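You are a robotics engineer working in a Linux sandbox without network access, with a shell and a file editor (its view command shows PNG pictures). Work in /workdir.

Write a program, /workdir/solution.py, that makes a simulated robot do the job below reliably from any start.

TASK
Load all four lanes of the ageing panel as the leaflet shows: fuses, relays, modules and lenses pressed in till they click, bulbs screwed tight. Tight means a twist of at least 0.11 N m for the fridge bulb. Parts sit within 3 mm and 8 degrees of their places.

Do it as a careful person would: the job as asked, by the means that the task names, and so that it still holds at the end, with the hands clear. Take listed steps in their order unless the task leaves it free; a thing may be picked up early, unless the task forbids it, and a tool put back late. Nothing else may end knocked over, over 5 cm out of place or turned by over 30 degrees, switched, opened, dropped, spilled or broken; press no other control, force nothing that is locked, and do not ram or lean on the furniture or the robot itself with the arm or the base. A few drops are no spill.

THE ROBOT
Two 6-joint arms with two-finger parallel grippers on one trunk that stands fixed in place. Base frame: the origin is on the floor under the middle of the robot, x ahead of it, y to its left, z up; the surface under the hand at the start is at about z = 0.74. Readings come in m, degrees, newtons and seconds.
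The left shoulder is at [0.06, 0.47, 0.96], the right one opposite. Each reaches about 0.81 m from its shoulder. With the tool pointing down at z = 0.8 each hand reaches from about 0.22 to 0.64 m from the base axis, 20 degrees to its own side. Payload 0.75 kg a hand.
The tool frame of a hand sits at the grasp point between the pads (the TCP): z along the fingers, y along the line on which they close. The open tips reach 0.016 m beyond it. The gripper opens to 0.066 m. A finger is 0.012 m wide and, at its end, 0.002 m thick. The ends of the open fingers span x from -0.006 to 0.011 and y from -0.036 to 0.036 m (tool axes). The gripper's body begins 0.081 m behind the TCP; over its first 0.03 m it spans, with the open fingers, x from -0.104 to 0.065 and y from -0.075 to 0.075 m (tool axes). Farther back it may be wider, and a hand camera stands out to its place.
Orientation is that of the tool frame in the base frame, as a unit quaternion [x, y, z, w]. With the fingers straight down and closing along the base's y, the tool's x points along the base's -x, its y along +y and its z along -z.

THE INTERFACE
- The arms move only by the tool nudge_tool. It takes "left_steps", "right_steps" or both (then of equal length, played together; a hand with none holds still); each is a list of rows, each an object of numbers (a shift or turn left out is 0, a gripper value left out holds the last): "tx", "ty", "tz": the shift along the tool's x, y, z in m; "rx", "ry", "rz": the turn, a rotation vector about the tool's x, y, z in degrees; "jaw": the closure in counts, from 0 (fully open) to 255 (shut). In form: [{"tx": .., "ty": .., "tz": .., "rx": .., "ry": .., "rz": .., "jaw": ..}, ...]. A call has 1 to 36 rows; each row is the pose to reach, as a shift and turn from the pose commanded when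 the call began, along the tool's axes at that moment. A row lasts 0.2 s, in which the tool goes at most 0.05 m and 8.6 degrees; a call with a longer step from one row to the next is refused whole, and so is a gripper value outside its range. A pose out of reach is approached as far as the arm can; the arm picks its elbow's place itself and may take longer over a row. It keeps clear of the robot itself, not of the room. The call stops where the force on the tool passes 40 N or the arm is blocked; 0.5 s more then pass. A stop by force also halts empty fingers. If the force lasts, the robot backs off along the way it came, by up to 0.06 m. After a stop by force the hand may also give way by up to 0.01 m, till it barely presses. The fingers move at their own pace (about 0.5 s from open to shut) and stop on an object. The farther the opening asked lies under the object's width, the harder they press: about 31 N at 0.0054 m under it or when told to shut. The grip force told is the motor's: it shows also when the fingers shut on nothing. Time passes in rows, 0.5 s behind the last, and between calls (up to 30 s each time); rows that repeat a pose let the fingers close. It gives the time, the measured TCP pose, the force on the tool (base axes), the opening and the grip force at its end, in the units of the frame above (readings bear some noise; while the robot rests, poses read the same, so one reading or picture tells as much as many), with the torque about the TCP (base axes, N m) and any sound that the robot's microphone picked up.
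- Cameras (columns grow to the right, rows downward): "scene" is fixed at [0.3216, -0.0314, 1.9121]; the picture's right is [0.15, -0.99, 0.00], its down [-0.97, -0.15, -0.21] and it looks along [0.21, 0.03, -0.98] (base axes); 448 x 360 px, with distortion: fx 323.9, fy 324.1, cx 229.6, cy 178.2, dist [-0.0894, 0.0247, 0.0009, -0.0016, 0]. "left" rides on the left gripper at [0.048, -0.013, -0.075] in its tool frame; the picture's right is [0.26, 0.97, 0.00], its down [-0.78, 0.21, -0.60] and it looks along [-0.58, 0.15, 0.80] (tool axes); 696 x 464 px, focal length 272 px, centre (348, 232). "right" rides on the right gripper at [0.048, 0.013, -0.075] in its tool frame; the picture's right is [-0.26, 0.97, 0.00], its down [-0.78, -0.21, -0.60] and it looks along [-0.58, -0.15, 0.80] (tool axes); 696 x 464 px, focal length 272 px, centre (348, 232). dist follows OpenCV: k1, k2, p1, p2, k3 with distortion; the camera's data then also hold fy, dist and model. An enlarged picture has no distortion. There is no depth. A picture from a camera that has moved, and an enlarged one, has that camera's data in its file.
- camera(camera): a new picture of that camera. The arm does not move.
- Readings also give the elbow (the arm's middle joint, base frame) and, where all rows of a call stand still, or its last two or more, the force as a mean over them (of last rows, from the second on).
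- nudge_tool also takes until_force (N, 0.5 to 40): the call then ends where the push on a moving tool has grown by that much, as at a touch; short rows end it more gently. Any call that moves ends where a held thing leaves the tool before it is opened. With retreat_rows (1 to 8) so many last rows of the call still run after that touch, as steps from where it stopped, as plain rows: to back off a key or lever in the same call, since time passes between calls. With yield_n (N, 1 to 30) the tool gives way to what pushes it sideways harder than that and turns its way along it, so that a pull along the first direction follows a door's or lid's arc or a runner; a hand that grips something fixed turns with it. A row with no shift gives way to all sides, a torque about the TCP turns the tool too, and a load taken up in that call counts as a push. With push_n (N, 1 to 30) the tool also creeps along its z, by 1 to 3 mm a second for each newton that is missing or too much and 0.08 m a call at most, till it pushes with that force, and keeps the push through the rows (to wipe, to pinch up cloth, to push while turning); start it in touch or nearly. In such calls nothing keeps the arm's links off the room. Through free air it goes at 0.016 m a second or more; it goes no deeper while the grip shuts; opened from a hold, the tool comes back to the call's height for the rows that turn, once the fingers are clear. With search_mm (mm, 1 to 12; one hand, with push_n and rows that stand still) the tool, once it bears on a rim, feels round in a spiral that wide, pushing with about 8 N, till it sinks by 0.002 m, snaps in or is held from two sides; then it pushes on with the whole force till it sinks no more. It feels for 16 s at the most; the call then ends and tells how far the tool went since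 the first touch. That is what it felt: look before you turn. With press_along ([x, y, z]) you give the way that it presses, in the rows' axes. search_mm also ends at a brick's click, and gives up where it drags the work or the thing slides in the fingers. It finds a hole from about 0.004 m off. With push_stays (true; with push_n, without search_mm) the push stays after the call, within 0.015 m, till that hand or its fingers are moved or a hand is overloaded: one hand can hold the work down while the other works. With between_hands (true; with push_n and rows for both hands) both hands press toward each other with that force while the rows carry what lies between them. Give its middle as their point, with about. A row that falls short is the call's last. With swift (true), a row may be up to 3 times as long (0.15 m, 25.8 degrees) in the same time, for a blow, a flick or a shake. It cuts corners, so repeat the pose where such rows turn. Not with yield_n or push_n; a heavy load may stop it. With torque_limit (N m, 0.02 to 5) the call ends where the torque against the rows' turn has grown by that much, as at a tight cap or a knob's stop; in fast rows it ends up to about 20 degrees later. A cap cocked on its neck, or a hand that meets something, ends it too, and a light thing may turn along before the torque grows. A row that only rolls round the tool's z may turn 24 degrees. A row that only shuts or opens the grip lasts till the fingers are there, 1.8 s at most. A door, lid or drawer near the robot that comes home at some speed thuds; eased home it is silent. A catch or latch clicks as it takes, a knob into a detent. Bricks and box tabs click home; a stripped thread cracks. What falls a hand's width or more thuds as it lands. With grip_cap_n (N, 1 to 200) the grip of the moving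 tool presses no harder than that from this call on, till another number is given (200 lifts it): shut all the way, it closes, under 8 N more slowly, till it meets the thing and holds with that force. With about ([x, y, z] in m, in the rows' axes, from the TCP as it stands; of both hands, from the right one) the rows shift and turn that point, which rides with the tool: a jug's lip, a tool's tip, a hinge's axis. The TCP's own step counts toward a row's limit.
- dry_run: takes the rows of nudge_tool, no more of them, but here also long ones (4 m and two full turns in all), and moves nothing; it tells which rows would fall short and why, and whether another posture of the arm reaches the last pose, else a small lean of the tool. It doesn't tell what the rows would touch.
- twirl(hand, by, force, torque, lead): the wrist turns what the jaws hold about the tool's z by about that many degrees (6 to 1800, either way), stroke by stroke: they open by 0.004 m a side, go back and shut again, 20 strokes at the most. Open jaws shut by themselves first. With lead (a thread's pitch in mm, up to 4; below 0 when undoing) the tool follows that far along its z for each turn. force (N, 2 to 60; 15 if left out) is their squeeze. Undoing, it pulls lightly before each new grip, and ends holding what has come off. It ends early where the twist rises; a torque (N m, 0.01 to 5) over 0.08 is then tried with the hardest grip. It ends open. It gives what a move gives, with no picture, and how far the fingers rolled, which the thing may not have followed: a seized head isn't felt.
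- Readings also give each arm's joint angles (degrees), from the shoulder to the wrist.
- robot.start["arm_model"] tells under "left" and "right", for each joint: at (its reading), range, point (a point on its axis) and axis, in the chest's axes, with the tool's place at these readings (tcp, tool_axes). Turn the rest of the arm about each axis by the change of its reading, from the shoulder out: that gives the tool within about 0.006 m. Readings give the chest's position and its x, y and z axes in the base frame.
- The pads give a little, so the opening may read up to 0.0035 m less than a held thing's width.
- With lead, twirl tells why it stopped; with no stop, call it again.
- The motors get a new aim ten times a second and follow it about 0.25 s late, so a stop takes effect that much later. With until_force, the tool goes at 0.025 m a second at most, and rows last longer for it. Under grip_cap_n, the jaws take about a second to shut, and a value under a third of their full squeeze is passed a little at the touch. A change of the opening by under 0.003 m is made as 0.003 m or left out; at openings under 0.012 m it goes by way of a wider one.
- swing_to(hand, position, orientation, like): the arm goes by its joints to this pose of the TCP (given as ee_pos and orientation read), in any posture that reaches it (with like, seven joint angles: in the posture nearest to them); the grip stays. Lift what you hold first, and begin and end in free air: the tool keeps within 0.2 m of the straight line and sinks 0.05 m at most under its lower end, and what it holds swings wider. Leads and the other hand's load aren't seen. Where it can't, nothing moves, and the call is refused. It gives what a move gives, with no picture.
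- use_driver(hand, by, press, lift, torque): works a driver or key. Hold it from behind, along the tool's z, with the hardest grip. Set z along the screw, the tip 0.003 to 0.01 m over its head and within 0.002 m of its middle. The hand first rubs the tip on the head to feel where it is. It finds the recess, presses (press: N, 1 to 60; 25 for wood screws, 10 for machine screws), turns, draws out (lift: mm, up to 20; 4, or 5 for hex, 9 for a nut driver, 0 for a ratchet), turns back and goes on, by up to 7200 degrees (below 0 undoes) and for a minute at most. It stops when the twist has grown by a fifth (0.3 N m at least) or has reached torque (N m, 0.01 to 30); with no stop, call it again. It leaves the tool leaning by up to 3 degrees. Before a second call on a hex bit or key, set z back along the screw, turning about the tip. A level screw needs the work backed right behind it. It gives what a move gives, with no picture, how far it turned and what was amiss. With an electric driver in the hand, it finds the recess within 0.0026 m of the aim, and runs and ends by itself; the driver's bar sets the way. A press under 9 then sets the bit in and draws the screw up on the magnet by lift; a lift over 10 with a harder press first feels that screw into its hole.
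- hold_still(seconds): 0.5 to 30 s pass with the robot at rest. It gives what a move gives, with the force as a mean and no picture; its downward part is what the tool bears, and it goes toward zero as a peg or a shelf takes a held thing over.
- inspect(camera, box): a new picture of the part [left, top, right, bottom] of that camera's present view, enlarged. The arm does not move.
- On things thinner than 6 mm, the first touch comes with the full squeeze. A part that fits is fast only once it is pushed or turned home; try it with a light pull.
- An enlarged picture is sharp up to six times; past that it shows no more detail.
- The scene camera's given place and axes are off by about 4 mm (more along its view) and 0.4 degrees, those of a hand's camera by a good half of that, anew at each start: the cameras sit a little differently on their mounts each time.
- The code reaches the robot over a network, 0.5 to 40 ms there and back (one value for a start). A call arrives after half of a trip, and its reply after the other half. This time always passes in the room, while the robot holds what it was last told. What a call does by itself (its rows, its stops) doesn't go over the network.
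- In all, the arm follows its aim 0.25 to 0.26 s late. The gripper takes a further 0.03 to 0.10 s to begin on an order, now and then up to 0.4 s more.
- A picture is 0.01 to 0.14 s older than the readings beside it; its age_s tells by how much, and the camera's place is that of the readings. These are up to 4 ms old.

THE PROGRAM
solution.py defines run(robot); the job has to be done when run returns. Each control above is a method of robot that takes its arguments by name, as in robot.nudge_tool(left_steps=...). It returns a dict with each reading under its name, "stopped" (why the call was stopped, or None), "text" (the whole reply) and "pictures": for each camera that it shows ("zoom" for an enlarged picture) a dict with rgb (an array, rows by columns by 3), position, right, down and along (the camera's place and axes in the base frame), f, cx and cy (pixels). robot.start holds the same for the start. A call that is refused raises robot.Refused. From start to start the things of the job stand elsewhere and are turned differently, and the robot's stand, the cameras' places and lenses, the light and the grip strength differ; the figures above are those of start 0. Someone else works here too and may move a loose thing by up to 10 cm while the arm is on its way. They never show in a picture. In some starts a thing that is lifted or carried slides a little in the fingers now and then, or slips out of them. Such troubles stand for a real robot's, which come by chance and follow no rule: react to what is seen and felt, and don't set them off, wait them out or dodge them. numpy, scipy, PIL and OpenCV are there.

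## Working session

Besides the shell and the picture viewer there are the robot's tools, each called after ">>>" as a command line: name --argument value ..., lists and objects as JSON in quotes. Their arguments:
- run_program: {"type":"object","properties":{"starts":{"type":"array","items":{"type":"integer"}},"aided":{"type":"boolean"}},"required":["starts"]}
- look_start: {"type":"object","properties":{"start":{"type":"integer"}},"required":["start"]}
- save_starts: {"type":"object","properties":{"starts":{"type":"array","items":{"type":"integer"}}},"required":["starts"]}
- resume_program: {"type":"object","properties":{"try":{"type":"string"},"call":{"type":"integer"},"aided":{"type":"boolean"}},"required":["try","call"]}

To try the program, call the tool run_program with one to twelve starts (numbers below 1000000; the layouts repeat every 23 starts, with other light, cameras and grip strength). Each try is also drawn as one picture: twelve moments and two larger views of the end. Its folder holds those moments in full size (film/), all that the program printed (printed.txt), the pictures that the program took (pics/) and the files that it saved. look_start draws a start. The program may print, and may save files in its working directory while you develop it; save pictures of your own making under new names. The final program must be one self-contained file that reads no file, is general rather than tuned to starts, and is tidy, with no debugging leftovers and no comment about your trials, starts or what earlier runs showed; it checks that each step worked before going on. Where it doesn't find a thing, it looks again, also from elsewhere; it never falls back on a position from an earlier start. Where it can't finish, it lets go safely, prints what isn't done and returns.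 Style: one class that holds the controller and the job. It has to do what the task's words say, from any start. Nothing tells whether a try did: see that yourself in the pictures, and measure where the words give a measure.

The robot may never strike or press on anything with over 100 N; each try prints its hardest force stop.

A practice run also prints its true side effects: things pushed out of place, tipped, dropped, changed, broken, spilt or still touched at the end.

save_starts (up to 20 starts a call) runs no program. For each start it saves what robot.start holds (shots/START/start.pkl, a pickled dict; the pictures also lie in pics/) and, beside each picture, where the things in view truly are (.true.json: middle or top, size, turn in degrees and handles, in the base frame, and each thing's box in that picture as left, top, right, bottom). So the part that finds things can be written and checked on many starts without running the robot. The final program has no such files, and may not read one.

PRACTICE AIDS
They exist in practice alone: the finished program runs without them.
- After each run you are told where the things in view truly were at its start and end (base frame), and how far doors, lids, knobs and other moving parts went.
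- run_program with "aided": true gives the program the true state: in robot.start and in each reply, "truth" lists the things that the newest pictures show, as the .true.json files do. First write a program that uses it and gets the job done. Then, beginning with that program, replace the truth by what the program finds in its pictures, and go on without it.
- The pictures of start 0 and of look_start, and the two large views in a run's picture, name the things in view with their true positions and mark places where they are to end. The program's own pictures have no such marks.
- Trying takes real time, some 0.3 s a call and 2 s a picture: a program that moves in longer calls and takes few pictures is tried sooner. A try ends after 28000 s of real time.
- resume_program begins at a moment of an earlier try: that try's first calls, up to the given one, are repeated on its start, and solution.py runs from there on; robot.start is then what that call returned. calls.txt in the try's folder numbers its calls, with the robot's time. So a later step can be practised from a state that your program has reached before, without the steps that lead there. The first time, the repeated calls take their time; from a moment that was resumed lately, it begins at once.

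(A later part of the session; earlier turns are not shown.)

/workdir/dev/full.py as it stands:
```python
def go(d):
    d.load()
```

View /workdir/v/a.png

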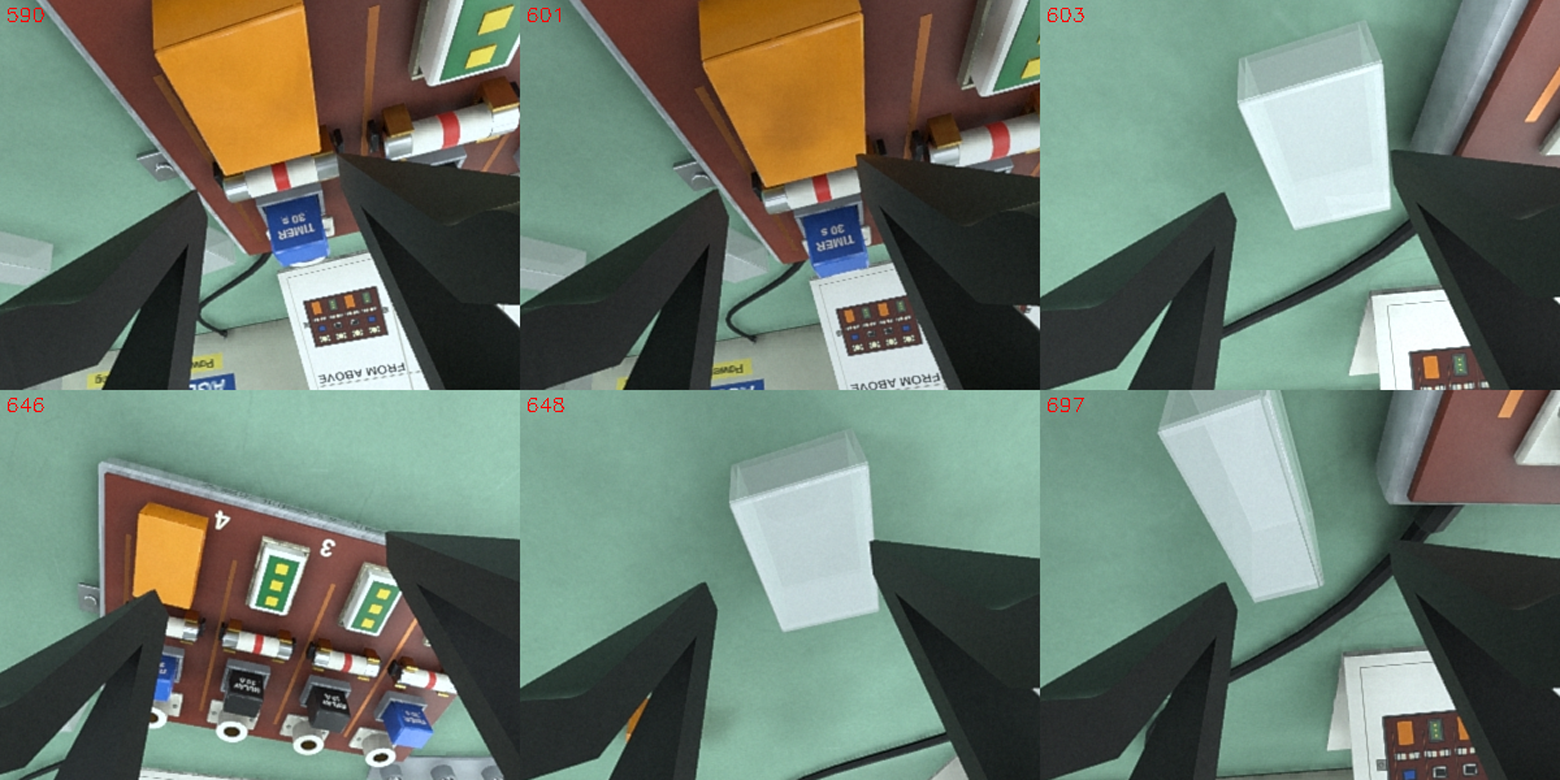

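```bash
cd /workdir; ls; wc -l src/*.py dev/full.py; cat mk.sh; cat src/e_job.py
```

```text
__pycache__
dev
mk.sh
pics
runs
shots
solution.py
src
start0
v
  142 src/a_geo.py
  254 src/b_vis.py
  286 src/c_parts.py
  336 src/d_core.py
  482 src/e_job.py
   72 src/x_dev.py
    2 dev/full.py
 1574 total
#!/bin/sh
cd /workdir; cat src/a_geo.py src/b_vis.py $(ls src/c_*.py 2>/dev/null) src/d_core.py $(ls src/e_*.py 2>/dev/null) src/x_dev.py > dev/lib.py; cat dev/lib.py "$@" > solution.py; python3 -m py_compile solution.py

    # ------------------------------------------------------------ finding the parts

    def things(self, but=None):
        """Shapes and poses of the panel, the racks and the parts that aren't in a hand."""
        parts = [(part.kind.shape, part.T) for part in self.parts if part is not but and part is not self.held]
        return [(self.panel_shape, self.panel_pose()), *self.racks, *parts]

    def on_panel(self, point):
        return (np.abs(apply(inv(self.panel_pose()), point)[:2]) < [0.112, 0.16]).all()

    def detect(self, view, centre=None, half=np.inf):
        """The parts that a view shows standing on the table, within so far of a point."""
        fits, fixed = [], [(self.panel_shape, self.panel_pose())]
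        for kind in KINDS:
            for uv in patches(view, kind)[:12]:
                p = on_level(view, uv[None], TABLE_Z + 1.3 * kind.rests[0].height)[0]
                inside = centre is None or np.abs(p - centre)[:2].max() < half
                if inside and over_table(p) and not self.on_panel(p) and ((uv > 20) & (uv < view.size - 20)).all():
                    fits.append(examine(view, kind, uv, [way for way in kind.rests if way.R[2, 2] > 0.9], fixed))
        return [found for found in fits if found and found.share > 0.5 and found.score > 0.9]

    def overviews(self):
        """Batches of fits: from the scene camera, then from one stand of a hand's camera after another."""
        for hand in SIDE:
            self.travel(hand, ASIDE[hand])
            self.parked.add(hand)
        tiles = [np.array([x, y, TABLE_Z]) for x in (0.32, 0.52, 0.72) for y in (-0.6, -0.4, -0.2, 0, 0.2, 0.4)]
        yield [found for p in tiles for found in self.detect(self.look_down_at(p, 0.15), p, 0.115)]
        for hand, stands in LOOKOUTS.items():
            for stand in stands:
                self.travel(hand, stand, JAW_SPAN)
                yield self.detect(self.look(hand))
            self.park(hand)

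    def survey(self):
        """Finds the loose parts anew, looking on from elsewhere while some are missing."""
        fixed, fits = [part for part in self.parts if part.socket is not None], []
        for batch in self.overviews():
            fits += batch
            self.parts = list(fixed)
            for found in sorted(fits, key=lambda found: -found.score):
                known = [part.T for part in self.parts] + [T for kind, T in self.mirages if kind is found.kind]
                wanted = sum(step.count(found.kind) for step in LEAFLET)
                if (sum(part.kind is found.kind for part in self.parts) < wanted
                        and all(np.linalg.norm((T - found.T)[:2, 3]) > 0.02 for T in known)):
                    self.parts.append(Record(kind=found.kind, T=found.T, rack=found.rack, socket=None, home=False))
            if len(self.parts) == sum(map(len, LEAFLET)):
                break
        for part in self.parts:
            if part.rack and all(np.linalg.norm((T - part.T)[:2, 3]) > 0.02 for _, T in self.racks):
                self.racks.append((part.rack, part.T))

    def find_again(self, view, part):
        """Improves a loose part's pose from a hand's camera; false if it isn't there."""
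        tilt, things = 0, self.things(but=part)
        if self.on_panel(part.T[:3, 3]):
            self.sight(view, "panel", in_camera(view, self.things()[1:]))
            tilt = 2

        def lay(shift):
            T = shifted(part.T, np.r_[shift, 0])
            spread = spread_at(pose(p=T[:3, 3]), (4, 4, 1.3), (tilt, tilt, 0 if is_round(part.kind, T) else 5))
            return lay_closely(view, part.kind.near, T, spread, things)

        found = lay((0, 0))
        if found.share < 0.85:
            found = surer(found, map(lay, grid(*[(-0.012, 0.012)] * 2)))
        self.note("find", part, found, part.T)
        if found.share > 0.65:
            part.T = found.T
        return found.share > 0.65

    def find_held(self, view, hand):
        """Improves the held part's pose in the tool's frame; looks farther if it seems to have slid."""
        part, at, things = self.held, self.hand_pose(hand), self.things()
        axes = pose(at[:3, :3], apply(at, part.T[:3, 3]))

        def lay(slide, slack=3):
            T = axes @ exp6(mm_deg((slide[0], 0, slide[1]), (0, slide[2], 0))) @ inv(axes) @ at @ part.T
            spread = spread_at(axes, (slack, 0.4, slack), (0.8, 2.5 * slack, 0.8))
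            return lay_closely(view, part.kind.near, T, spread, things, slack > 1)

        found = surer(lay((0, 0, 0), 1), [lay((0, 0, 0), 2)])
        if found.share < 0.84:
            found = surer(found, map(lay, np.vstack([np.eye(3), -np.eye(3)]) * (5, 5, 12)))
        self.note("held", part, found, at @ part.T)
        if found.share > 0.5:
            part.T = inv(at) @ found.T

    # ------------------------------------------------------------ choosing grasps

    def seat(self, kind, lane):
        return pose(p=kind.seat + [0, LANES[lane] * MM, 0])

    def holds(self, kind, T, heights, wanted=True):
        """For each hand and grasp: what it costs to hold a part at this pose, and the part's best turn for it."""
        costs = np.full((len(SIDE), len(kind.grasps), len(kind.turns)), np.inf)
        for k, turn in enumerate(kind.turns):
            tools = T @ turn @ kind.grasps
            fitting = (np.abs(tools[:, 2, 1]) < 0.13) & (tools[:, 2, 2] < -0.48) & (tools[:, 2, 0] < 0.35)
            for h, g in np.argwhere(fitting & np.broadcast_to(wanted, costs.shape[:2])):
                hand, at, width = list(SIDE)[h], tools[g], kind.widths[g]
                cost = awkwardness(self.joints_for(hand, at))
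                if cost < np.inf:
                    cost = max(cost, awkwardness(self.joints_for(hand, shifted(at, 0.03 * UP))))
                if cost < np.inf:
                    room = clearance(heights, hand_points(width, width + GAP), at)
                    lean = np.arcsin(-at[2, 0]) / DEG
                    costs[h, g, k] = (cost + ((lean - 15) / 28) ** 2 + width / 0.03 + max(0, 1 - room / (3 * MM))
                                      if room > 0 else np.inf)
        return Record(T=T, cost=costs.min(2), turn=costs.argmin(2), socket=None)

    def stations(self, part, lane, heights, tumble):
        """Poses in which a part may be put down to be taken anew, each with its socket if it is one."""
        kind, others = part.kind, [other for other in self.parts if other is not part]
        if kind in (FUSE, BULB):
            taken = [lane] + [other.socket for other in others if other.kind is kind]
            for socket in set(range(len(LANES))) - set(taken):
                yield shifted(self.panel_pose() @ self.seat(kind, socket), kind.perch * UP), socket
        spots = [np.array([x, y, 0]) for x, y in STATIONS]
        around = np.c_[grid(*[np.linspace(-0.045, 0.045, 13)] * 2), np.zeros(169)]
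        spots = [p for p in spots if height_at(heights, p + around).max() < TABLE_Z + MM][:3]
        for p in spots:
            for way in kind.rests:
                if way.rack is None and (tumble or way.R[2, 2] > 0.9 and kind is not FUSE):
                    for yaw in np.arange(0, 360, 30):
                        yield pose(rz(yaw * DEG) @ way.R, p + (TABLE_Z + way.height) * UP), None

    def plan(self, part, lane):
        """The first carry of the cheapest way from where a part lies to its seat."""
        kind, heights = part.kind, relief(self.things(but=part))
        start = self.holds(kind, part.T, heights)
        goal = self.holds(kind, self.panel_pose() @ self.seat(kind, lane), heights)
        goal.socket, goal.rest = lane, 0.0
        stops, best = [goal], (start.cost + goal.cost).min()
        for tumble in (False, True):
            if best < (np.inf if tumble else 2 * REGRASP):
                break
            stops = [goal]
            for T, socket in self.stations(part, lane, heights, tumble):
                stops.append(self.holds(kind, T, heights, tumble | np.isfinite(start.cost) | np.isfinite(goal.cost)))
                stops[-1].socket, stops[-1].rest = socket, np.inf
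            costs, rests = np.array([stop.cost for stop in stops]), np.array([stop.rest for stop in stops])
            for _ in range(3 if tumble else 1):
                onward = (costs + rests[:, None, None]).min(0)
                rests[1:] = (costs[1:] + onward).min((1, 2)) + REGRASP
            for stop, rest in zip(stops, rests):
                stop.rest = rest
            best = (start.cost + costs + rests[:, None, None]).min()
        if best == np.inf:
            return None
        stop = min(stops, key=lambda stop: (start.cost + stop.cost).min() + stop.rest)
        h, g = np.unravel_index((start.cost + stop.cost).argmin(), start.cost.shape)
        return Record(part=part, hand=list(SIDE)[h], grasp=kind.grasps[g], width=kind.widths[g], cost=best,
                      turn=kind.turns[start.turn[h, g]], to=stop.T @ kind.turns[stop.turn[h, g]], socket=stop.socket)

    # ------------------------------------------------------------ handling

    def holding(self, carry):
        return abs(self.opening(carry.hand) - carry.width + 0.001) < 0.004

    def pick(self, carry):
        """Takes a part and lifts it; false if it wasn't there or didn't stay in the fingers."""
        hand, part = carry.hand, carry.part
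        self.park_other(hand)
        top = apply(part.T, np.vstack(part.kind.shape.ends))[:, 2].max()
        T = part.T @ carry.turn @ carry.grasp
        self.travel(hand, shifted(T, (top - apply(T, TIP)[2] + 0.016) * UP), min(carry.width + GAP, JAW_SPAN))
        if not self.find_again(self.look(hand), part):
            return False
        T = part.T @ carry.turn @ carry.grasp
        self.move(hand, shifted(T, (self.hand_pose(hand) - T)[2, 3] * UP), shifted(T, 2 * MM * UP), step=0.006)
        self.align(hand, T, TIP, 1.2 * MM, 0.8 * MM)
        self.set_jaws(hand, 0, grip_cap_n=BULB_GRIP if part.kind is BULB else 200)
        if not self.holding(carry):
            return False
        lying = inv(self.hand_pose(hand)) @ part.T @ carry.turn
        pitch = rotvec(lying[:3, :3] @ carry.grasp[:3, :3])[1]
        part.T = pose(ry(pitch) @ carry.grasp[:3, :3].T, lying[:3, 3] * [1, 0, 1])
        self.held, part.rack, part.socket = part, None, None
        self.find_held(self.look(hand), hand)
        self.rise(hand, 0.028 if part.kind is BULB else 0.015)
        return self.holding(carry)

    def release(self, carry):
        """Lets go and lifts the hand clear."""
        hand, part = carry.hand, self.held
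        self.relax(hand)
        part.T, self.held = self.hand_pose(hand) @ part.T, None
        self.set_jaws(hand, min(carry.width + GAP, JAW_SPAN))
        top = apply(part.T, np.vstack(part.kind.shape.ends))[:, 2].max()
        self.rise(hand, top - apply(self.hand_pose(hand), TIP)[2] + 0.015)

    def put_down(self, carry):
        """Sets the held part on the table."""
        hand, part = carry.hand, self.held
        self.travel(hand, shifted(carry.to @ inv(part.T), 0.012 * UP))
        if not self.holding(carry):
            return False
        self.find_held(self.look(hand), hand)
        over = shifted(carry.to @ inv(part.T), 0.005 * UP)
        self.move(hand, over, step=0.005)
        height = self.poise(hand, carry.to @ inv(part.T), part.T[:3, 3], 4 * MM)
        self.lower(hand, part.T[:3, 3], height + 2 * MM, 1)
        self.release(carry)
        part.T = pose(carry.to[:3, :3], np.r_[part.T[:2, 3], carry.to[2, 3]])
        return self.find_again(self.look(hand), part)

    def measure(self, carry):
        """From one picture: where the held part sits in the hand, and where its seat lies."""
        hand, part = carry.hand, self.held
        view = self.look(hand)
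        others = in_camera(view, self.things()[1:] + [(part.kind.shape, self.hand_pose(hand) @ part.T)])
        found = self.sight(view, "panel", others)
        self.find_held(view, hand)
        panel = view.T @ found.T if found else self.panel_pose()
        seat = panel @ self.seat(part.kind, carry.socket)
        return min((seat @ turn for turn in part.kind.turns), key=lambda T: np.abs(T - carry.to)[:3, :3].sum())

    def land(self, carry, offset):
        """Sets the held part down in its socket with a light push; returns how it lies there, from its seat."""
        hand, part, kind = carry.hand, self.held, self.held.kind
        seat = self.measure(carry)
        foot, T = apply(part.T, -kind.half[2] * UP), shifted(seat @ inv(part.T), np.r_[offset, kind.rim])
        if kind is BULB:
            self.lower(hand, foot, self.poise(hand, shifted(T, -3 * MM * UP), foot, MM), 0)
            self.move(hand, shifted(T, (kind.perch - kind.rim - MM) * UP), step=0.002)
        else:
            self.lower(hand, foot, self.poise(hand, T, foot, 0.6 * MM) + kind.rim - kind.perch + 0.5 * MM, 1.5)
        return self.held_off(carry, self.measure(carry))

    def held_off(self, carry, seat):
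        """How far the held part is shifted and turned from a seat."""
        T = self.hand_pose(carry.hand) @ self.held.T
        return np.r_[(T - seat)[:3, 3], rotvec(T[:3, :3] @ seat[:3, :3].T)]

    def approach(self, carry):
        """Brings the held part over its socket, and then straight down to just over the rim."""
        hand, part = carry.hand, self.held
        seat = self.measure(carry)
        heights = max(self.held_off(carry, seat)[2], part.kind.rim + 0.004), part.kind.rim + 0.004
        self.move(hand, *(shifted(seat @ inv(part.T), height * UP) for height in heights), step=0.005)

    def insert(self, carry, press):
        """Brings the held part into its socket; if asked, it also pushes it in, which mostly makes it click."""
        hand, part, kind = carry.hand, self.held, self.held.kind
        seat, blocked = self.panel_pose() @ pose(carry.to[:3, :3], self.seat(kind, carry.socket)[:3, 3]), 0
        self.travel(hand, shifted(seat @ inv(part.T), (kind.rim + 0.016) * UP))
        offset = np.zeros(2)
        for _ in range(14):
            if not self.holding(carry):
                return False
            if (np.abs(self.held_off(carry, seat)) > mm_deg((4, 4, kind.rim / MM + 8), 2.5)).any():
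                self.approach(carry)
            off, clicks = self.land(carry, offset), self.clicks
            self.note("off", off)
            sunk, miss = kind.rim - off[2], np.abs(off[:2] - offset).max()
            if not self.holding(carry):
                return False
            if kind is BULB:
                if sunk > 5 * MM:
                    return True
                blocked += 1
                offset = DITHER[blocked % len(DITHER)]
            elif not press:
                if miss < 1.6 * MM and sunk > -3 * MM:
                    return True
            elif sunk > 1.5 * MM or miss < (0.8 if kind is FUSE else 1.1) * MM and sunk > -3 * MM:
                sunk += self.press(hand, part.T[:3, 3], off[2], (12,))
                if self.clicks == clicks and (sunk > 1.3 * MM or kind is FUSE):
                    sunk += self.press(hand, part.T[:3, 3], kind.rim - sunk, (20,))
                if self.clicks > clicks or sunk > 1.3 * MM and kind is not FUSE:
                    return True
                if kind is FUSE:
                    tilt = self.held_off(carry, self.measure(carry))[3]
                    self.note("NOTE", "tilt", round(tilt / DEG, 1))
                    if abs(tilt) < 2 * DEG:
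                        return True
                    offset = np.array([0, np.clip(off[1] - np.sign(tilt) * MM, -2.5 * MM, 2.5 * MM)])
                else:
                    blocked += 1
                    offset = DITHER[blocked % len(DITHER)]
            self.relax(hand)
            self.lift(hand, part.T[:3, 3], max(kind.rim - self.held_off(carry, seat)[2], 0) + 0.004)
        return False

    def press(self, hand, point, depth, forces):
        """Pushes a point on the tool straight down, force by force, till a click is heard; returns how far it sank."""
        q, J = self.read_joints(hand), self.point_jacobian(hand, point)
        down = np.linalg.solve(J.T @ J + 0.01 ** 2 * np.eye(6), -J[2] * depth)
        start, T, clicks = q + FRICTION * np.eye(6)[1], self.hand_pose(hand), self.clicks
        self.drift[hand] *= 0
        for force in forces:
            ramp = np.linspace(force - 8, force, 5)
            aims = [start + down * min(f / 12, 1) - J[2] * f / STIFFNESS for f in ramp]
            stopped = self.drive(hand, aims + aims[-1:])["stopped"]
            self.note("pressed", force, -self.miss_of(hand, T, point))
            if stopped or self.clicks > clicks:
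                break
        return self.miss_of(hand, T, point)[2]

    def press_top(self, hand, part, height):
        """Presses with the fingertips on a part that lies so far over its seat."""
        self.set_jaws(hand, 0.004)
        now, top = self.hand_pose(hand), part.T[:3, 3] + part.kind.half[2] * UP
        corner = min(TIP_CORNERS, key=lambda p: apply(now, p)[2])
        T = shifted(now, top - apply(now, corner))
        self.move(hand, shifted(T, 0.005 * UP), step=0.005)
        self.lower(hand, corner, self.poise(hand, T, corner, 1.2 * MM) + MM, 2)
        self.press(hand, corner, height, (12, 20, 27, 33))
        self.relax(hand)
        self.move(hand, shifted(T, 0.02 * UP), step=0.008)
        self.set_jaws(hand, BULB_OPENING)

    def seated(self, hand, part):
        """Looks how a part that was let go lies in its socket; returns its offset from its seat, if it is seen."""
        view = self.look(hand)
        found = self.sight(view, "panel", in_camera(view, self.things()[1:]))
        seat = (view.T @ found.T if found else self.panel_pose()) @ self.seat(part.kind, part.socket)
        seat = min((seat @ turn for turn in part.kind.turns), key=lambda T: np.abs(T - part.T)[:3, :3].sum())
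        spread = spread_at(seat, (0.5, 0.5, 2), (3, 3, 1))
        guesses = [shifted(seat, height * UP) for height in (0, part.kind.perch)]
        found = max((lay_closely(view, part.kind.near, T, spread, self.things(but=part)) for T in guesses),
                    key=lambda found: found.share + found.like)
        self.note("home", part, found, seat)
        if found.share < 0.55:
            return None
        part.T = found.T
        return log6(inv(seat) @ found.T)

    def press_home(self, hand, part, clicked):
        """Sees to it that a part in its socket has clicked and lies in its seat."""
        for attempt in range(4):
            off, clicks = self.seated(hand, part), self.clicks
            if off is None:
                return clicked
            if off[2] < 2.2 * MM and np.linalg.norm(off[3:]) < 6 * DEG and (clicked or attempt > 1 and off[2] < MM):
                return True
            if attempt == 3 or np.abs(off[:2]).max() > 3 * MM:
                return False
            self.press_top(hand, part, max(off[2], 2 * MM))
            clicked |= self.clicks > clicks

    # ------------------------------------------------------------ bulbs

    def stroke(self, part):
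        """The hand and lean that turn a bulb farthest at a time, and the yaws that the hand goes through."""
        heights, points = relief(self.things(but=part)), hand_points(2 * BULB.half[1], BULB_OPENING)
        waist, options = apply(self.panel_pose(), self.seat(BULB, part.socket)[:3, 3]) + BULB_WAIST * UP, []
        for hand in SIDE:
            for lean in range(25, 60, 5):
                arc = []
                for yaw in range(120, -95, -5):
                    T = grasp(waist, yaw, lean, BULB_PAST)
                    cost = awkwardness(self.joints_for(hand, T))
                    arc = arc[-18:] + [(yaw, cost)] if cost < 3.2 and clearance(heights, points, T) > 3 * MM else []
                    if len(arc) > 3:
                        yaws, costs = np.transpose(arc)
                        options.append(Record(worth=len(arc) - costs.mean() - lean / 20, hand=hand, lean=lean, yaws=yaws))
        return max(options, key=lambda option: option.worth, default=None)

    def bulb_height(self, hand, part):
        """Looks how far the bulb between the open fingers stands over its seat."""
        view, things = self.look(hand), self.things(but=part)
        guess, J = self.expected(view, "panel")
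        panel = fit(view, self.panel_shape, guess, self.doubt(J), in_camera(view, self.things()[1:]), wide=False)
        if panel.share > 0.4:
            view.T = self.panel_pose() @ inv(panel.T)
        found = lay_closely(view, BULB.near, part.T, spread_at(part.T, (0.05, 0.05, 1), 0), things, wide=False)
        seat = self.panel_pose() @ self.seat(BULB, part.socket)
        height = np.clip((found.T - seat)[2, 3], -MM, BULB.perch + 2 * MM)
        part.T = shifted(seat, height * UP)
        self.note("bulb", round(height * 1e3, 2), round(found.share, 2), round(panel.share, 2))
        return height

    def twist(self, hand, point):
        """The torque on the tool about the vertical through a point, with the joints' friction in it."""
        lever = self.hand_pose(hand)[:3, 3] - point
        return (self.reading[hand + "_moment"] + np.cross(lever, self.reading[hand + "_force"]))[2]

    def screw(self, part):
        """Turns a bulb in, stroke by stroke, till it sinks no more and the fingers slip on it under the twist."""
        stroke = self.stroke(part)
        if stroke is None:
            return False
        hand, span = stroke.hand, stroke.yaws[0] - stroke.yaws[-1]
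        self.note("stroke", hand, stroke.lean, stroke.yaws[[0, -1]])
        self.park_other(hand)

        def at(yaw):
            return grasp(part.T[:3, 3] + BULB_WAIST * UP, yaw, stroke.lean, BULB_PAST)

        part.T = shifted(self.panel_pose() @ self.seat(BULB, part.socket), BULB.perch * UP)
        self.travel(hand, shifted(at(stroke.yaws[0]), 0.035 * UP), BULB_OPENING)
        self.move(hand, at(stroke.yaws[0]), step=0.008)
        grip, running, tight = BULB_GRIP, [], 0
        for count in range(int(2000 / span)):
            if count:
                self.follow(hand, [at(yaw) for yaw in stroke.yaws[::-1]] + [at(stroke.yaws[0])])
            self.align(hand, at(stroke.yaws[0]), TIP, 1.5 * MM, 2.5 * MM, tries=3)
            height = self.bulb_height(hand, part)
            self.set_jaws(hand, 0, grip_cap_n=grip)
            axis, start = pose(p=part.T[:3, 3]), self.hand_pose(hand)
            way = [shifted(axis @ pose(rz(-turn * DEG)) @ inv(axis) @ start, -(MM + BULB_PITCH * turn / 360) * UP)
                   for turn in stroke.yaws[0] - stroke.yaws]
            self.follow(hand, way + way[-1:])
            twist = self.twist(hand, axis[:3, 3])
            self.note("twist", round(twist, 2), grip, self.miss_of(hand, way[-1], TIP))
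            self.set_jaws(hand, BULB_OPENING)
            if height > 1.5 * MM or not running:
                running.append(twist)
            elif twist - np.median(running) > BULB_TWIST:
                tight += 1
            elif height < 0.3 * MM:
                grip += 2
            if tight == 2:
                break
        self.rise(hand, 0.04)
        return tight == 2

    # ------------------------------------------------------------ the job

    def drop(self, carry):
        """Gives up a carry: opens the hand, lifts it and looks where everything is."""
        if self.held:
            self.release(carry)
        self.set_jaws(carry.hand, min(carry.width + GAP, JAW_SPAN))
        self.rise(carry.hand, 0.04)
        self.survey()

    def install(self, kind, lane):
        """Gets one part into its seat."""
        for _ in range(8):
            loose = [part for part in self.parts if part.kind is kind and not part.home]
            loose.sort(key=lambda part: (part.socket is None, np.linalg.norm(part.T[:2, 3] - STATIONS[0])))
            carry = next(filter(None, (self.plan(part, lane) for part in loose)), None)
            self.note("plan", carry)
            if carry is None:
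                return False
            part, clicks = carry.part, self.clicks
            if not self.pick(carry):
                self.note("TROUBLE", "pick")
                self.drop(carry)
            elif carry.socket is None:
                if not self.put_down(carry):
                    self.note("TROUBLE", "put down")
                    self.drop(carry)
            elif not self.insert(carry, carry.socket == lane):
                self.note("TROUBLE", "insert")
                self.drop(carry)
            else:
                self.release(carry)
                part.socket = carry.socket
                if part.socket == lane:
                    part.home = self.screw(part) if kind is BULB else self.press_home(carry.hand, part, self.clicks > clicks)
                    if part.home:
                        return True
                    self.note("TROUBLE", "home")
                    if kind is BULB:
                        return False
        return False

    def prepare(self):
        for hand in SIDE:
            self.swing(hand, ASIDE[hand])
            self.parked.add(hand)
        self.sight(self.look_down_at(PANEL_GUESS[:3, 3], 0.19), "panel")
        for hand in SIDE:
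            self.calibrate(hand)
            self.swing(hand, ASIDE[hand])
        self.survey()

    def load(self):
        self.prepare()
        for step in LEAFLET:
            for lane in reversed(range(len(LANES))):
                self.note("=====", step[lane].name, lane)
                if not self.install(step[lane], lane):
                    print("Not done:", step[lane].name, "in lane", lane + 1)
        for hand in SIDE:
            self.park(hand)
```

```bash
cd /workdir; cat src/d_core.py
```

```text
# The unknowns of the calibration: the panel's pose, the scene camera's error and each arm's errors.
PANEL, SCENE = slice(0, 6), slice(6, 12)
ARM = {hand: Record(joints=slice(k, k + 6), shift=slice(k + 6, k + 9), mount=slice(k + 9, k + 15))
       for hand, k in (("left", 12), ("right", 27))}
ARM_SPREAD = np.r_[np.array([1.2, 0.6, 0.6, 3, 1.2, 3]) * DEG, [MM] * 3, mm_deg(2, 0.2)]
SPREAD = np.r_[mm_deg((15, 15, 0.3), (0.02, 0.02, 1.0)), mm_deg((4, 4, 8), 0.4), ARM_SPREAD, ARM_SPREAD]
PANEL_GUESS = pose(p=(0.535, -0.1, TABLE_Z + 0.0245))
PARK = {"left": tool((0.3, 0.42, 0.93), -10), "right": tool((0.3, -0.42, 0.93), 10)}
ASIDE = {"left": tool((0.27, 0.5, 1.0)), "right": tool((0.08, -0.69, 1.0), -85)}
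LOOKOUTS = {"left": [tool((0.42, 0.25, 0.92), -20, 0), tool((0.56, 0.25, 0.93), -20, 25), tool((0.42, 0.1, 0.92), -50, 5)],
            "right": [tool((0.42, -0.4, 0.92), 0, 0), tool((0.58, -0.42, 0.92), 0, 15), tool((0.42, -0.15, 0.92), 30, 0)]}
STATIONS = [(0.35, 0.0), (0.35, -0.06), (0.35, 0.06), (0.31, -0.03), (0.35, -0.12), (0.31, 0.1), (0.35, 0.14),
            (0.35, -0.2), (0.35, 0.22)]
DITHER = np.array([(0, 0), (-0.7, 0), (0.7, 0), (0, 0.7), (0, -0.7), (-1.3, 0), (1.3, 0), (0, 1.3), (0, -1.3)]) * MM
GAP = 0.011
REGRASP = 6.0
BULB_GRIP, BULB_OPENING, BULB_PITCH, BULB_TWIST = 20, 0.04, 0.0028, 0.15


class PanelLoader:
    """Drives both arms and does the job."""

    def __init__(self, robot):
        self.robot = robot
        self.reading = robot.start
        self.aim = {hand: self.read_pose(hand) for hand in SIDE}
        self.errors = np.zeros(len(SPREAD))
        self.covariance = np.diag(SPREAD ** 2)
        self.sightings = []
        self.panel_shape = panel_model()
        self.drift = {hand: np.zeros(6) for hand in SIDE}
        self.parked = set()
        self.parts, self.racks, self.mirages = [], [], []
        self.held = None
        self.clicks = 0

    def call(self, control, **arguments):
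        """Works one of the robot's controls and listens for a click."""
        reply = getattr(self.robot, control)(**arguments)
        self.clicks += "snap" in reply["text"] or "click" in reply["text"]
        return reply

    # ------------------------------------------------------------ where things truly are

    def read_pose(self, hand):
        return pose(Rotation.from_quat(self.reading[hand + "_orientation"]).as_matrix(), self.reading[hand + "_ee_pos"])

    def read_joints(self, hand):
        q = ik(hand, self.read_pose(hand))
        return np.delete(self.reading[hand + "_joint angles"], 2) * DEG if q is None else q

    def opening(self, hand):
        return self.reading[hand + "_grip_width"]

    def hand_pose(self, hand, q=None):
        """The tool's true pose at these joint readings, or at the present ones."""
        q = self.read_joints(hand) if q is None else q
        return shifted(fk(hand, q + self.errors[ARM[hand].joints]), self.errors[ARM[hand].shift])

    def joints_for(self, hand, T):
        """The joint readings at which the tool truly has this pose."""
        q = ik(hand, shifted(T, -self.errors[ARM[hand].shift]))
        return None if q is None else q - self.errors[ARM[hand].joints]

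    def mount(self, hand):
        return MOUNT[hand] @ exp6(self.errors[ARM[hand].mount])

    def panel_pose(self):
        return PANEL_GUESS @ exp6(self.errors[PANEL])

    def camera_pose(self, view):
        """The true pose of a view's camera, and how it depends on the calibration."""
        J = np.zeros((6, len(SPREAD)))
        if view.camera == "scene":
            J[:, SCENE] = np.eye(6)
            return view.given @ exp6(self.errors[SCENE]), J
        arm = ARM[view.camera]
        T = self.hand_pose(view.camera, view.q) @ self.mount(view.camera)
        into_camera = np.kron(np.eye(2), T[:3, :3].T)
        J[:, arm.joints] = into_camera @ jacobian(view.camera, view.q + self.errors[arm.joints], T[:3, 3])
        J[:, arm.shift] = into_camera[:, :3]
        J[:, arm.mount] = np.eye(6)
        return T, J

    def expected(self, view, thing):
        """Where the panel or the fingers should lie in a view's frame, and how that depends on the calibration."""
        if thing == "fingers":
            J = np.zeros((6, len(SPREAD)))
            J[:, ARM[view.camera].mount] = -np.eye(6)
            return inv(self.mount(view.camera)), J
        camera, J = self.camera_pose(view)
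        T, J = inv(camera) @ self.panel_pose(), -J
        J[:, PANEL] = adjoint(T)
        return T, J

    def doubt(self, J):
        """The spread of a pose in a camera's frame that depends on the calibration in this way."""
        return np.linalg.cholesky(J @ self.covariance @ J.T + np.diag(mm_deg(0.3, 0.12) ** 2))

    def recalibrate(self):
        """Refits the calibration to all sightings of the panel and the fingers."""
        for _ in range(2):
            H, g = np.diag(SPREAD ** -2.0), -self.errors / SPREAD ** 2
            for s in self.sightings:
                T, J = self.expected(s.view, s.thing)
                miss = log6(s.T @ inv(T))
                weight = s.info / (1 + miss @ s.info @ miss / 25)
                H += J.T @ weight @ J
                g += J.T @ weight @ miss
            self.covariance = np.linalg.inv(H)
            self.errors = self.errors + self.covariance @ g

    def sight(self, view, thing, others=()):
        """Finds the panel or the fingers in a view and lets that improve the calibration."""
        guess, J = self.expected(view, thing)
        shape = view.fingers[0][0] if thing == "fingers" else self.panel_shape
        found = fit(view, shape, guess, self.doubt(J), others)
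        if found.share < 0.4 or found.count < 60:
            return None
        info = np.linalg.solve(np.eye(6) + found.info * mm_deg(0.15, 0.06) ** 2, found.info)
        place = Record(camera=view.camera, given=view.given, q=view.q)
        self.sightings.append(Record(view=place, thing=thing, T=found.T, info=info))
        del self.sightings[22:-60]
        self.recalibrate()
        view.T = self.camera_pose(view)[0]
        return found

    def look(self, camera, window=None):
        """A new picture, or an enlarged part of one, with the camera's true pose."""
        if window is None:
            picture = self.call("camera", camera=camera)["pictures"][camera]
        else:
            picture = self.call("inspect", camera=camera, box=window)["pictures"]["zoom"]
        rgb = np.asarray(picture["rgb"], np.float32)
        axes = Rotation.from_matrix(np.transpose([picture[k] for k in ("right", "down", "along")])).as_matrix()
        view = Record(camera=camera, rgb=rgb, size=np.array(rgb.shape[1::-1]), f=picture["f"],
                      centre=np.array([picture["cx"], picture["cy"]]) - 0.5, given=pose(axes, picture["position"]),
                      q=None, fingers=[])
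        if camera in SIDE:
            view.q = self.read_joints(camera)
            view.fingers = [(finger_model(self.opening(camera)), inv(self.mount(camera)))]
        view.T = self.camera_pose(view)[0]
        view.tones = balance(view)
        return view

    def look_down_at(self, point, half):
        """An enlarged picture from the scene camera that shows so much to each side of a point."""
        picture = self.robot.start["pictures"]["scene"]
        p = np.array([picture[k] for k in ("right", "down", "along")]) @ (np.asarray(point) - picture["position"])
        size = np.array(picture["rgb"].shape[1::-1])
        reach = np.minimum(half / p[2] * picture["f"] * size / size.min(), size / 2)
        middle = np.clip(p[:2] / p[2] * picture["f"] + [picture["cx"], picture["cy"]], reach, size - reach)
        return self.look("scene", [int(v) for v in np.r_[middle - reach, middle + reach]])

    # ------------------------------------------------------------ moving

    def swing(self, hand, T):
        """Goes by the joints to a pose in free air; this also makes the commanded pose known."""
        q = self.joints_for(hand, T)
        q = q - sag(hand, q)
        aim = fk(hand, q)
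        self.reading = self.call("swing_to", hand=hand, position=aim[:3, 3].tolist(),
                                 orientation=Rotation.from_matrix(aim[:3, :3]).as_quat().tolist(),
                                 like=(np.insert(q, 2, 0) / DEG).tolist())
        self.aim[hand] = aim

    def send(self, hand, aims, opening=None, **options):
        """Plays commanded poses in one call; after a stop both arms aim to stay where they are."""
        rows = []
        for aim in aims:
            step = log6(inv(self.aim[hand]) @ aim) / [1, 1, 1, DEG, DEG, DEG]
            rows.append(dict(zip(("tx", "ty", "tz", "rx", "ry", "rz"), step.tolist())))
            if opening is not None:
                rows[-1]["jaw"] = float(np.clip(255 * (1 - opening / JAW_SPAN), 0, 255))
        self.reading = self.call("nudge_tool", **{hand + "_steps": rows}, **options)
        self.aim[hand] = aims[-1]
        if self.reading["stopped"]:
            self.aim = {arm: self.resting_aim(arm) for arm in SIDE}
        return self.reading

    def resting_aim(self, hand):
        q = self.read_joints(hand)
        return fk(hand, q - sag(hand, q))

    def drive(self, hand, aims, opening=None, **options):
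        """Plays joint aims, given as the readings in the middle of the joints' friction."""
        poses = [self.aim[hand]]
        for q in aims:
            poses += between(poses[-1], fk(hand, q - sag(hand, q) - self.drift[hand]), 0.048, 8.4 * DEG)
        for k in range(1, len(poses), 36):
            if self.send(hand, poses[k:k + 36], opening, **options)["stopped"]:
                break
        return self.reading

    def lead(self, hand):
        """How far each joint's aim lies ahead of it."""
        q, aim = self.read_joints(hand), ik(hand, self.aim[hand])
        return np.zeros(6) if aim is None else aim + sag(hand, q) + self.drift[hand] - q

    def follow(self, hand, poses, opening=None, **options):
        """Runs through those of the true poses that are in reach, each joint's aim led ahead by its friction."""
        self.drift[hand] *= 0.5
        last, heading, aims = self.read_joints(hand), np.clip(self.lead(hand) / FRICTION, -1, 1), []
        for q in (self.joints_for(hand, T) for T in poses):
            if q is not None:
                heading = np.clip(heading + (q - last) / (0.15 * DEG), -1, 1)
                aims.append(q + FRICTION * heading)
                last = q
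        return self.drive(hand, aims, opening, **options)

    def move(self, hand, *stops, step=0.02, opening=None, **options):
        """Takes the tool in straight lines through true poses."""
        poses = [self.hand_pose(hand)]
        for stop in stops:
            poses += between(poses[-1], stop, step, 6 * DEG)
        return self.follow(hand, poses[1:] + poses[-1:], opening, **options)

    def leads_for(self, hand, change):
        """Leads that take up the friction of the joints that are to turn; the others rest within theirs."""
        resting = np.clip(self.lead(hand), -0.7 * FRICTION, 0.7 * FRICTION) * [0, 1, 0, 0, 0, 0]
        return np.where(np.abs(change) > 0.03 * DEG, np.sign(change) * FRICTION, resting)

    def turn_joints(self, hand, change):
        """Turns joints by a little, and learns from the outcome how far their aims have drifted."""
        start = self.read_joints(hand)
        self.drive(hand, [start + change + self.leads_for(hand, change)] * 2)
        turned, lead = self.read_joints(hand) - start, self.lead(hand)
        due = np.where(np.abs(turned) > 0.35 * FRICTION, np.sign(turned) * FRICTION, np.clip(lead, -FRICTION, FRICTION))
        self.drift[hand] += np.clip(due - lead, -0.4 * DEG, 0.4 * DEG)

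    def joint_change(self, hand, point, miss, limits):
        """A change of the joints that makes up for a miss of a point on the tool, by as few heavy ones as will do."""
        J = self.point_jacobian(hand, point) / limits[:, None]
        for joints in ([0, 3, 4, 5], [0, 1, 3, 4, 5], range(6)):
            change, part = np.zeros(6), J[:, joints]
            change[joints] = np.linalg.solve(part.T @ part + np.eye(len(joints)) / (1.5 * DEG) ** 2,
                                             part.T @ (miss / limits))
            if np.abs(J @ change - miss / limits).max() < 0.7:
                break
        return change

    def align(self, hand, T, point, within, height, tries=8):
        """Brings a point that rides with the tool to its place; returns what is left of the miss."""
        limits = np.r_[within, within, height, 1.3 * DEG, 1.3 * DEG, within / 0.04]
        for attempt in range(tries + 1):
            miss = self.miss_of(hand, T, point)
            self.note("al", miss)
            if attempt == tries or (np.abs(miss) < limits * (1 + 0.1 * attempt)).all():
                return miss
            self.turn_joints(hand, 0.8 * self.joint_change(hand, point, miss, limits))

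    def miss_of(self, hand, T, point):
        now = self.hand_pose(hand)
        return np.r_[apply(T, point) - apply(now, point), rotvec(T[:3, :3] @ now[:3, :3].T)]

    def point_jacobian(self, hand, point):
        q = self.read_joints(hand)
        return jacobian(hand, q, apply(fk(hand, q), point))

    def poise(self, hand, T, point, within, tries=6):
        """Turns the lighter joints till sinking the shoulder alone would bring a point on the tool to its place."""
        limits = np.r_[within, within, 0.3 * MM, 1.3 * DEG, 1.3 * DEG, within / 0.04]
        for attempt in range(tries + 1):
            miss, sinking = self.miss_of(hand, T, point), self.point_jacobian(hand, point)[:, 1]
            height, left = -miss[2], miss - sinking * miss[2] / sinking[2]
            self.note("al", left + np.eye(6)[2] * height)
            if attempt == tries or height > 0.6 * MM and (np.abs(left) < limits * (1 + 0.15 * attempt)).all():
                return height
            change = 0.8 * self.joint_change(hand, point, left, limits)
            below = height - change[1] * sinking[2]
            change[1] = (4 * MM - below) / sinking[2] if below < 1.5 * MM else 0
            self.turn_joints(hand, change)

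    def lower(self, hand, point, depth, force):
        """Sinks a point on the tool by the shoulder alone, and leaves it bearing down lightly."""
        q, lever = self.read_joints(hand), -self.point_jacobian(hand, point)[2, 1]
        first = np.clip(self.lead(hand)[1], 0, FRICTION[1])
        last = FRICTION[1] + depth / lever + lever * force / STIFFNESS[1]
        self.drift[hand] *= 0.3
        return self.drive(hand, [q + np.eye(6)[1] * (first + t * (last - first)) for t in (0.25, 0.5, 0.75, 1, 1)])

    def lift(self, hand, point, height):
        """Raises a point on the tool by the shoulder alone."""
        q, lever = self.read_joints(hand), -self.point_jacobian(hand, point)[2, 1]
        self.drift[hand] *= 0.3
        return self.drive(hand, [q - np.eye(6)[1] * (FRICTION[1] + t * height / lever) for t in (0, 0.5, 1, 1)])

    def relax(self, hand):
        """Aims at the pose that the tool has, so that it presses on nothing."""
        self.drift[hand] *= 0.5
        self.drive(hand, [self.read_joints(hand)] * 2)

    def set_jaws(self, hand, opening, **options):
        return self.send(hand, [self.aim[hand]], opening, **options)

    def rise(self, hand, height):
        return self.move(hand, shifted(self.hand_pose(hand), height * UP), step=0.008)

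    def travel(self, hand, T, opening=None):
        """Goes by the joints to a pose, hopping over the things on the way."""
        self.parked.discard(hand)
        start, end = self.read_joints(hand), self.joints_for(hand, T)
        points = hand_points(self.opening(hand), opening or self.opening(hand))
        if self.held:
            points = np.vstack([points, apply(self.held.T, np.vstack(self.held.kind.shape.ends))])
        heights = cv2.dilate(relief(self.things()), np.ones((15, 15)))
        reach = np.array([0.6, 0.6, 0.45, 0.12, 0.2, 0.12])
        n = int(np.linalg.norm((end - start) * reach) / (0.025 if self.held else 0.035)) + 2
        poses = [self.hand_pose(hand, q) for q in np.linspace(start, end, n)]
        need = np.array([max(0.0, 0.015 - clearance(heights, points, at)) for at in poses])
        apart = np.abs(np.arange(n) - np.arange(n)[:, None])
        lifts = (need - 0.012 * np.maximum(apart - 1, 0)).max(1)
        way = [shifted(at, lift * UP) for at, lift in zip(poses, lifts)]
        way = between(poses[0], way[0], 0.012, 1) + way + way[-1:] + between(way[-1], T, 0.01, 1)
        return self.follow(hand, way, opening)

    def park(self, hand):
        if hand not in self.parked:
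            self.travel(hand, PARK[hand])
            self.parked.add(hand)

    def park_other(self, hand):
        self.park("left" if hand == "right" else "right")

    def calibrate(self, hand):
        """Looks at the panel from several sides."""
        stands = {"right": [(-110, -90, 150, 0, 15), (-60, -150, 110, 70, 25), (-30, 20, 90, 10, 45),
                            (-110, 70, 75, 0, 25), (-20, 0, 80, 90, 35), (-60, -130, 80, -25, 20)],
                  "left": [(-100, 150, 150, -20, 25), (-20, 180, 110, -90, 30), (-30, 130, 100, -10, 48),
                           (20, 150, 90, -50, 45)]}[hand]
        for x, y, z, yaw, lean in stands:
            self.swing(hand, self.panel_pose() @ tool(np.array([x, y, z]) * MM, yaw, lean))
            view = self.look(hand)
            self.sight(view, "panel", view.fingers)
            self.sight(view, "fingers", [(self.panel_shape, inv(view.T) @ self.panel_pose())])
```

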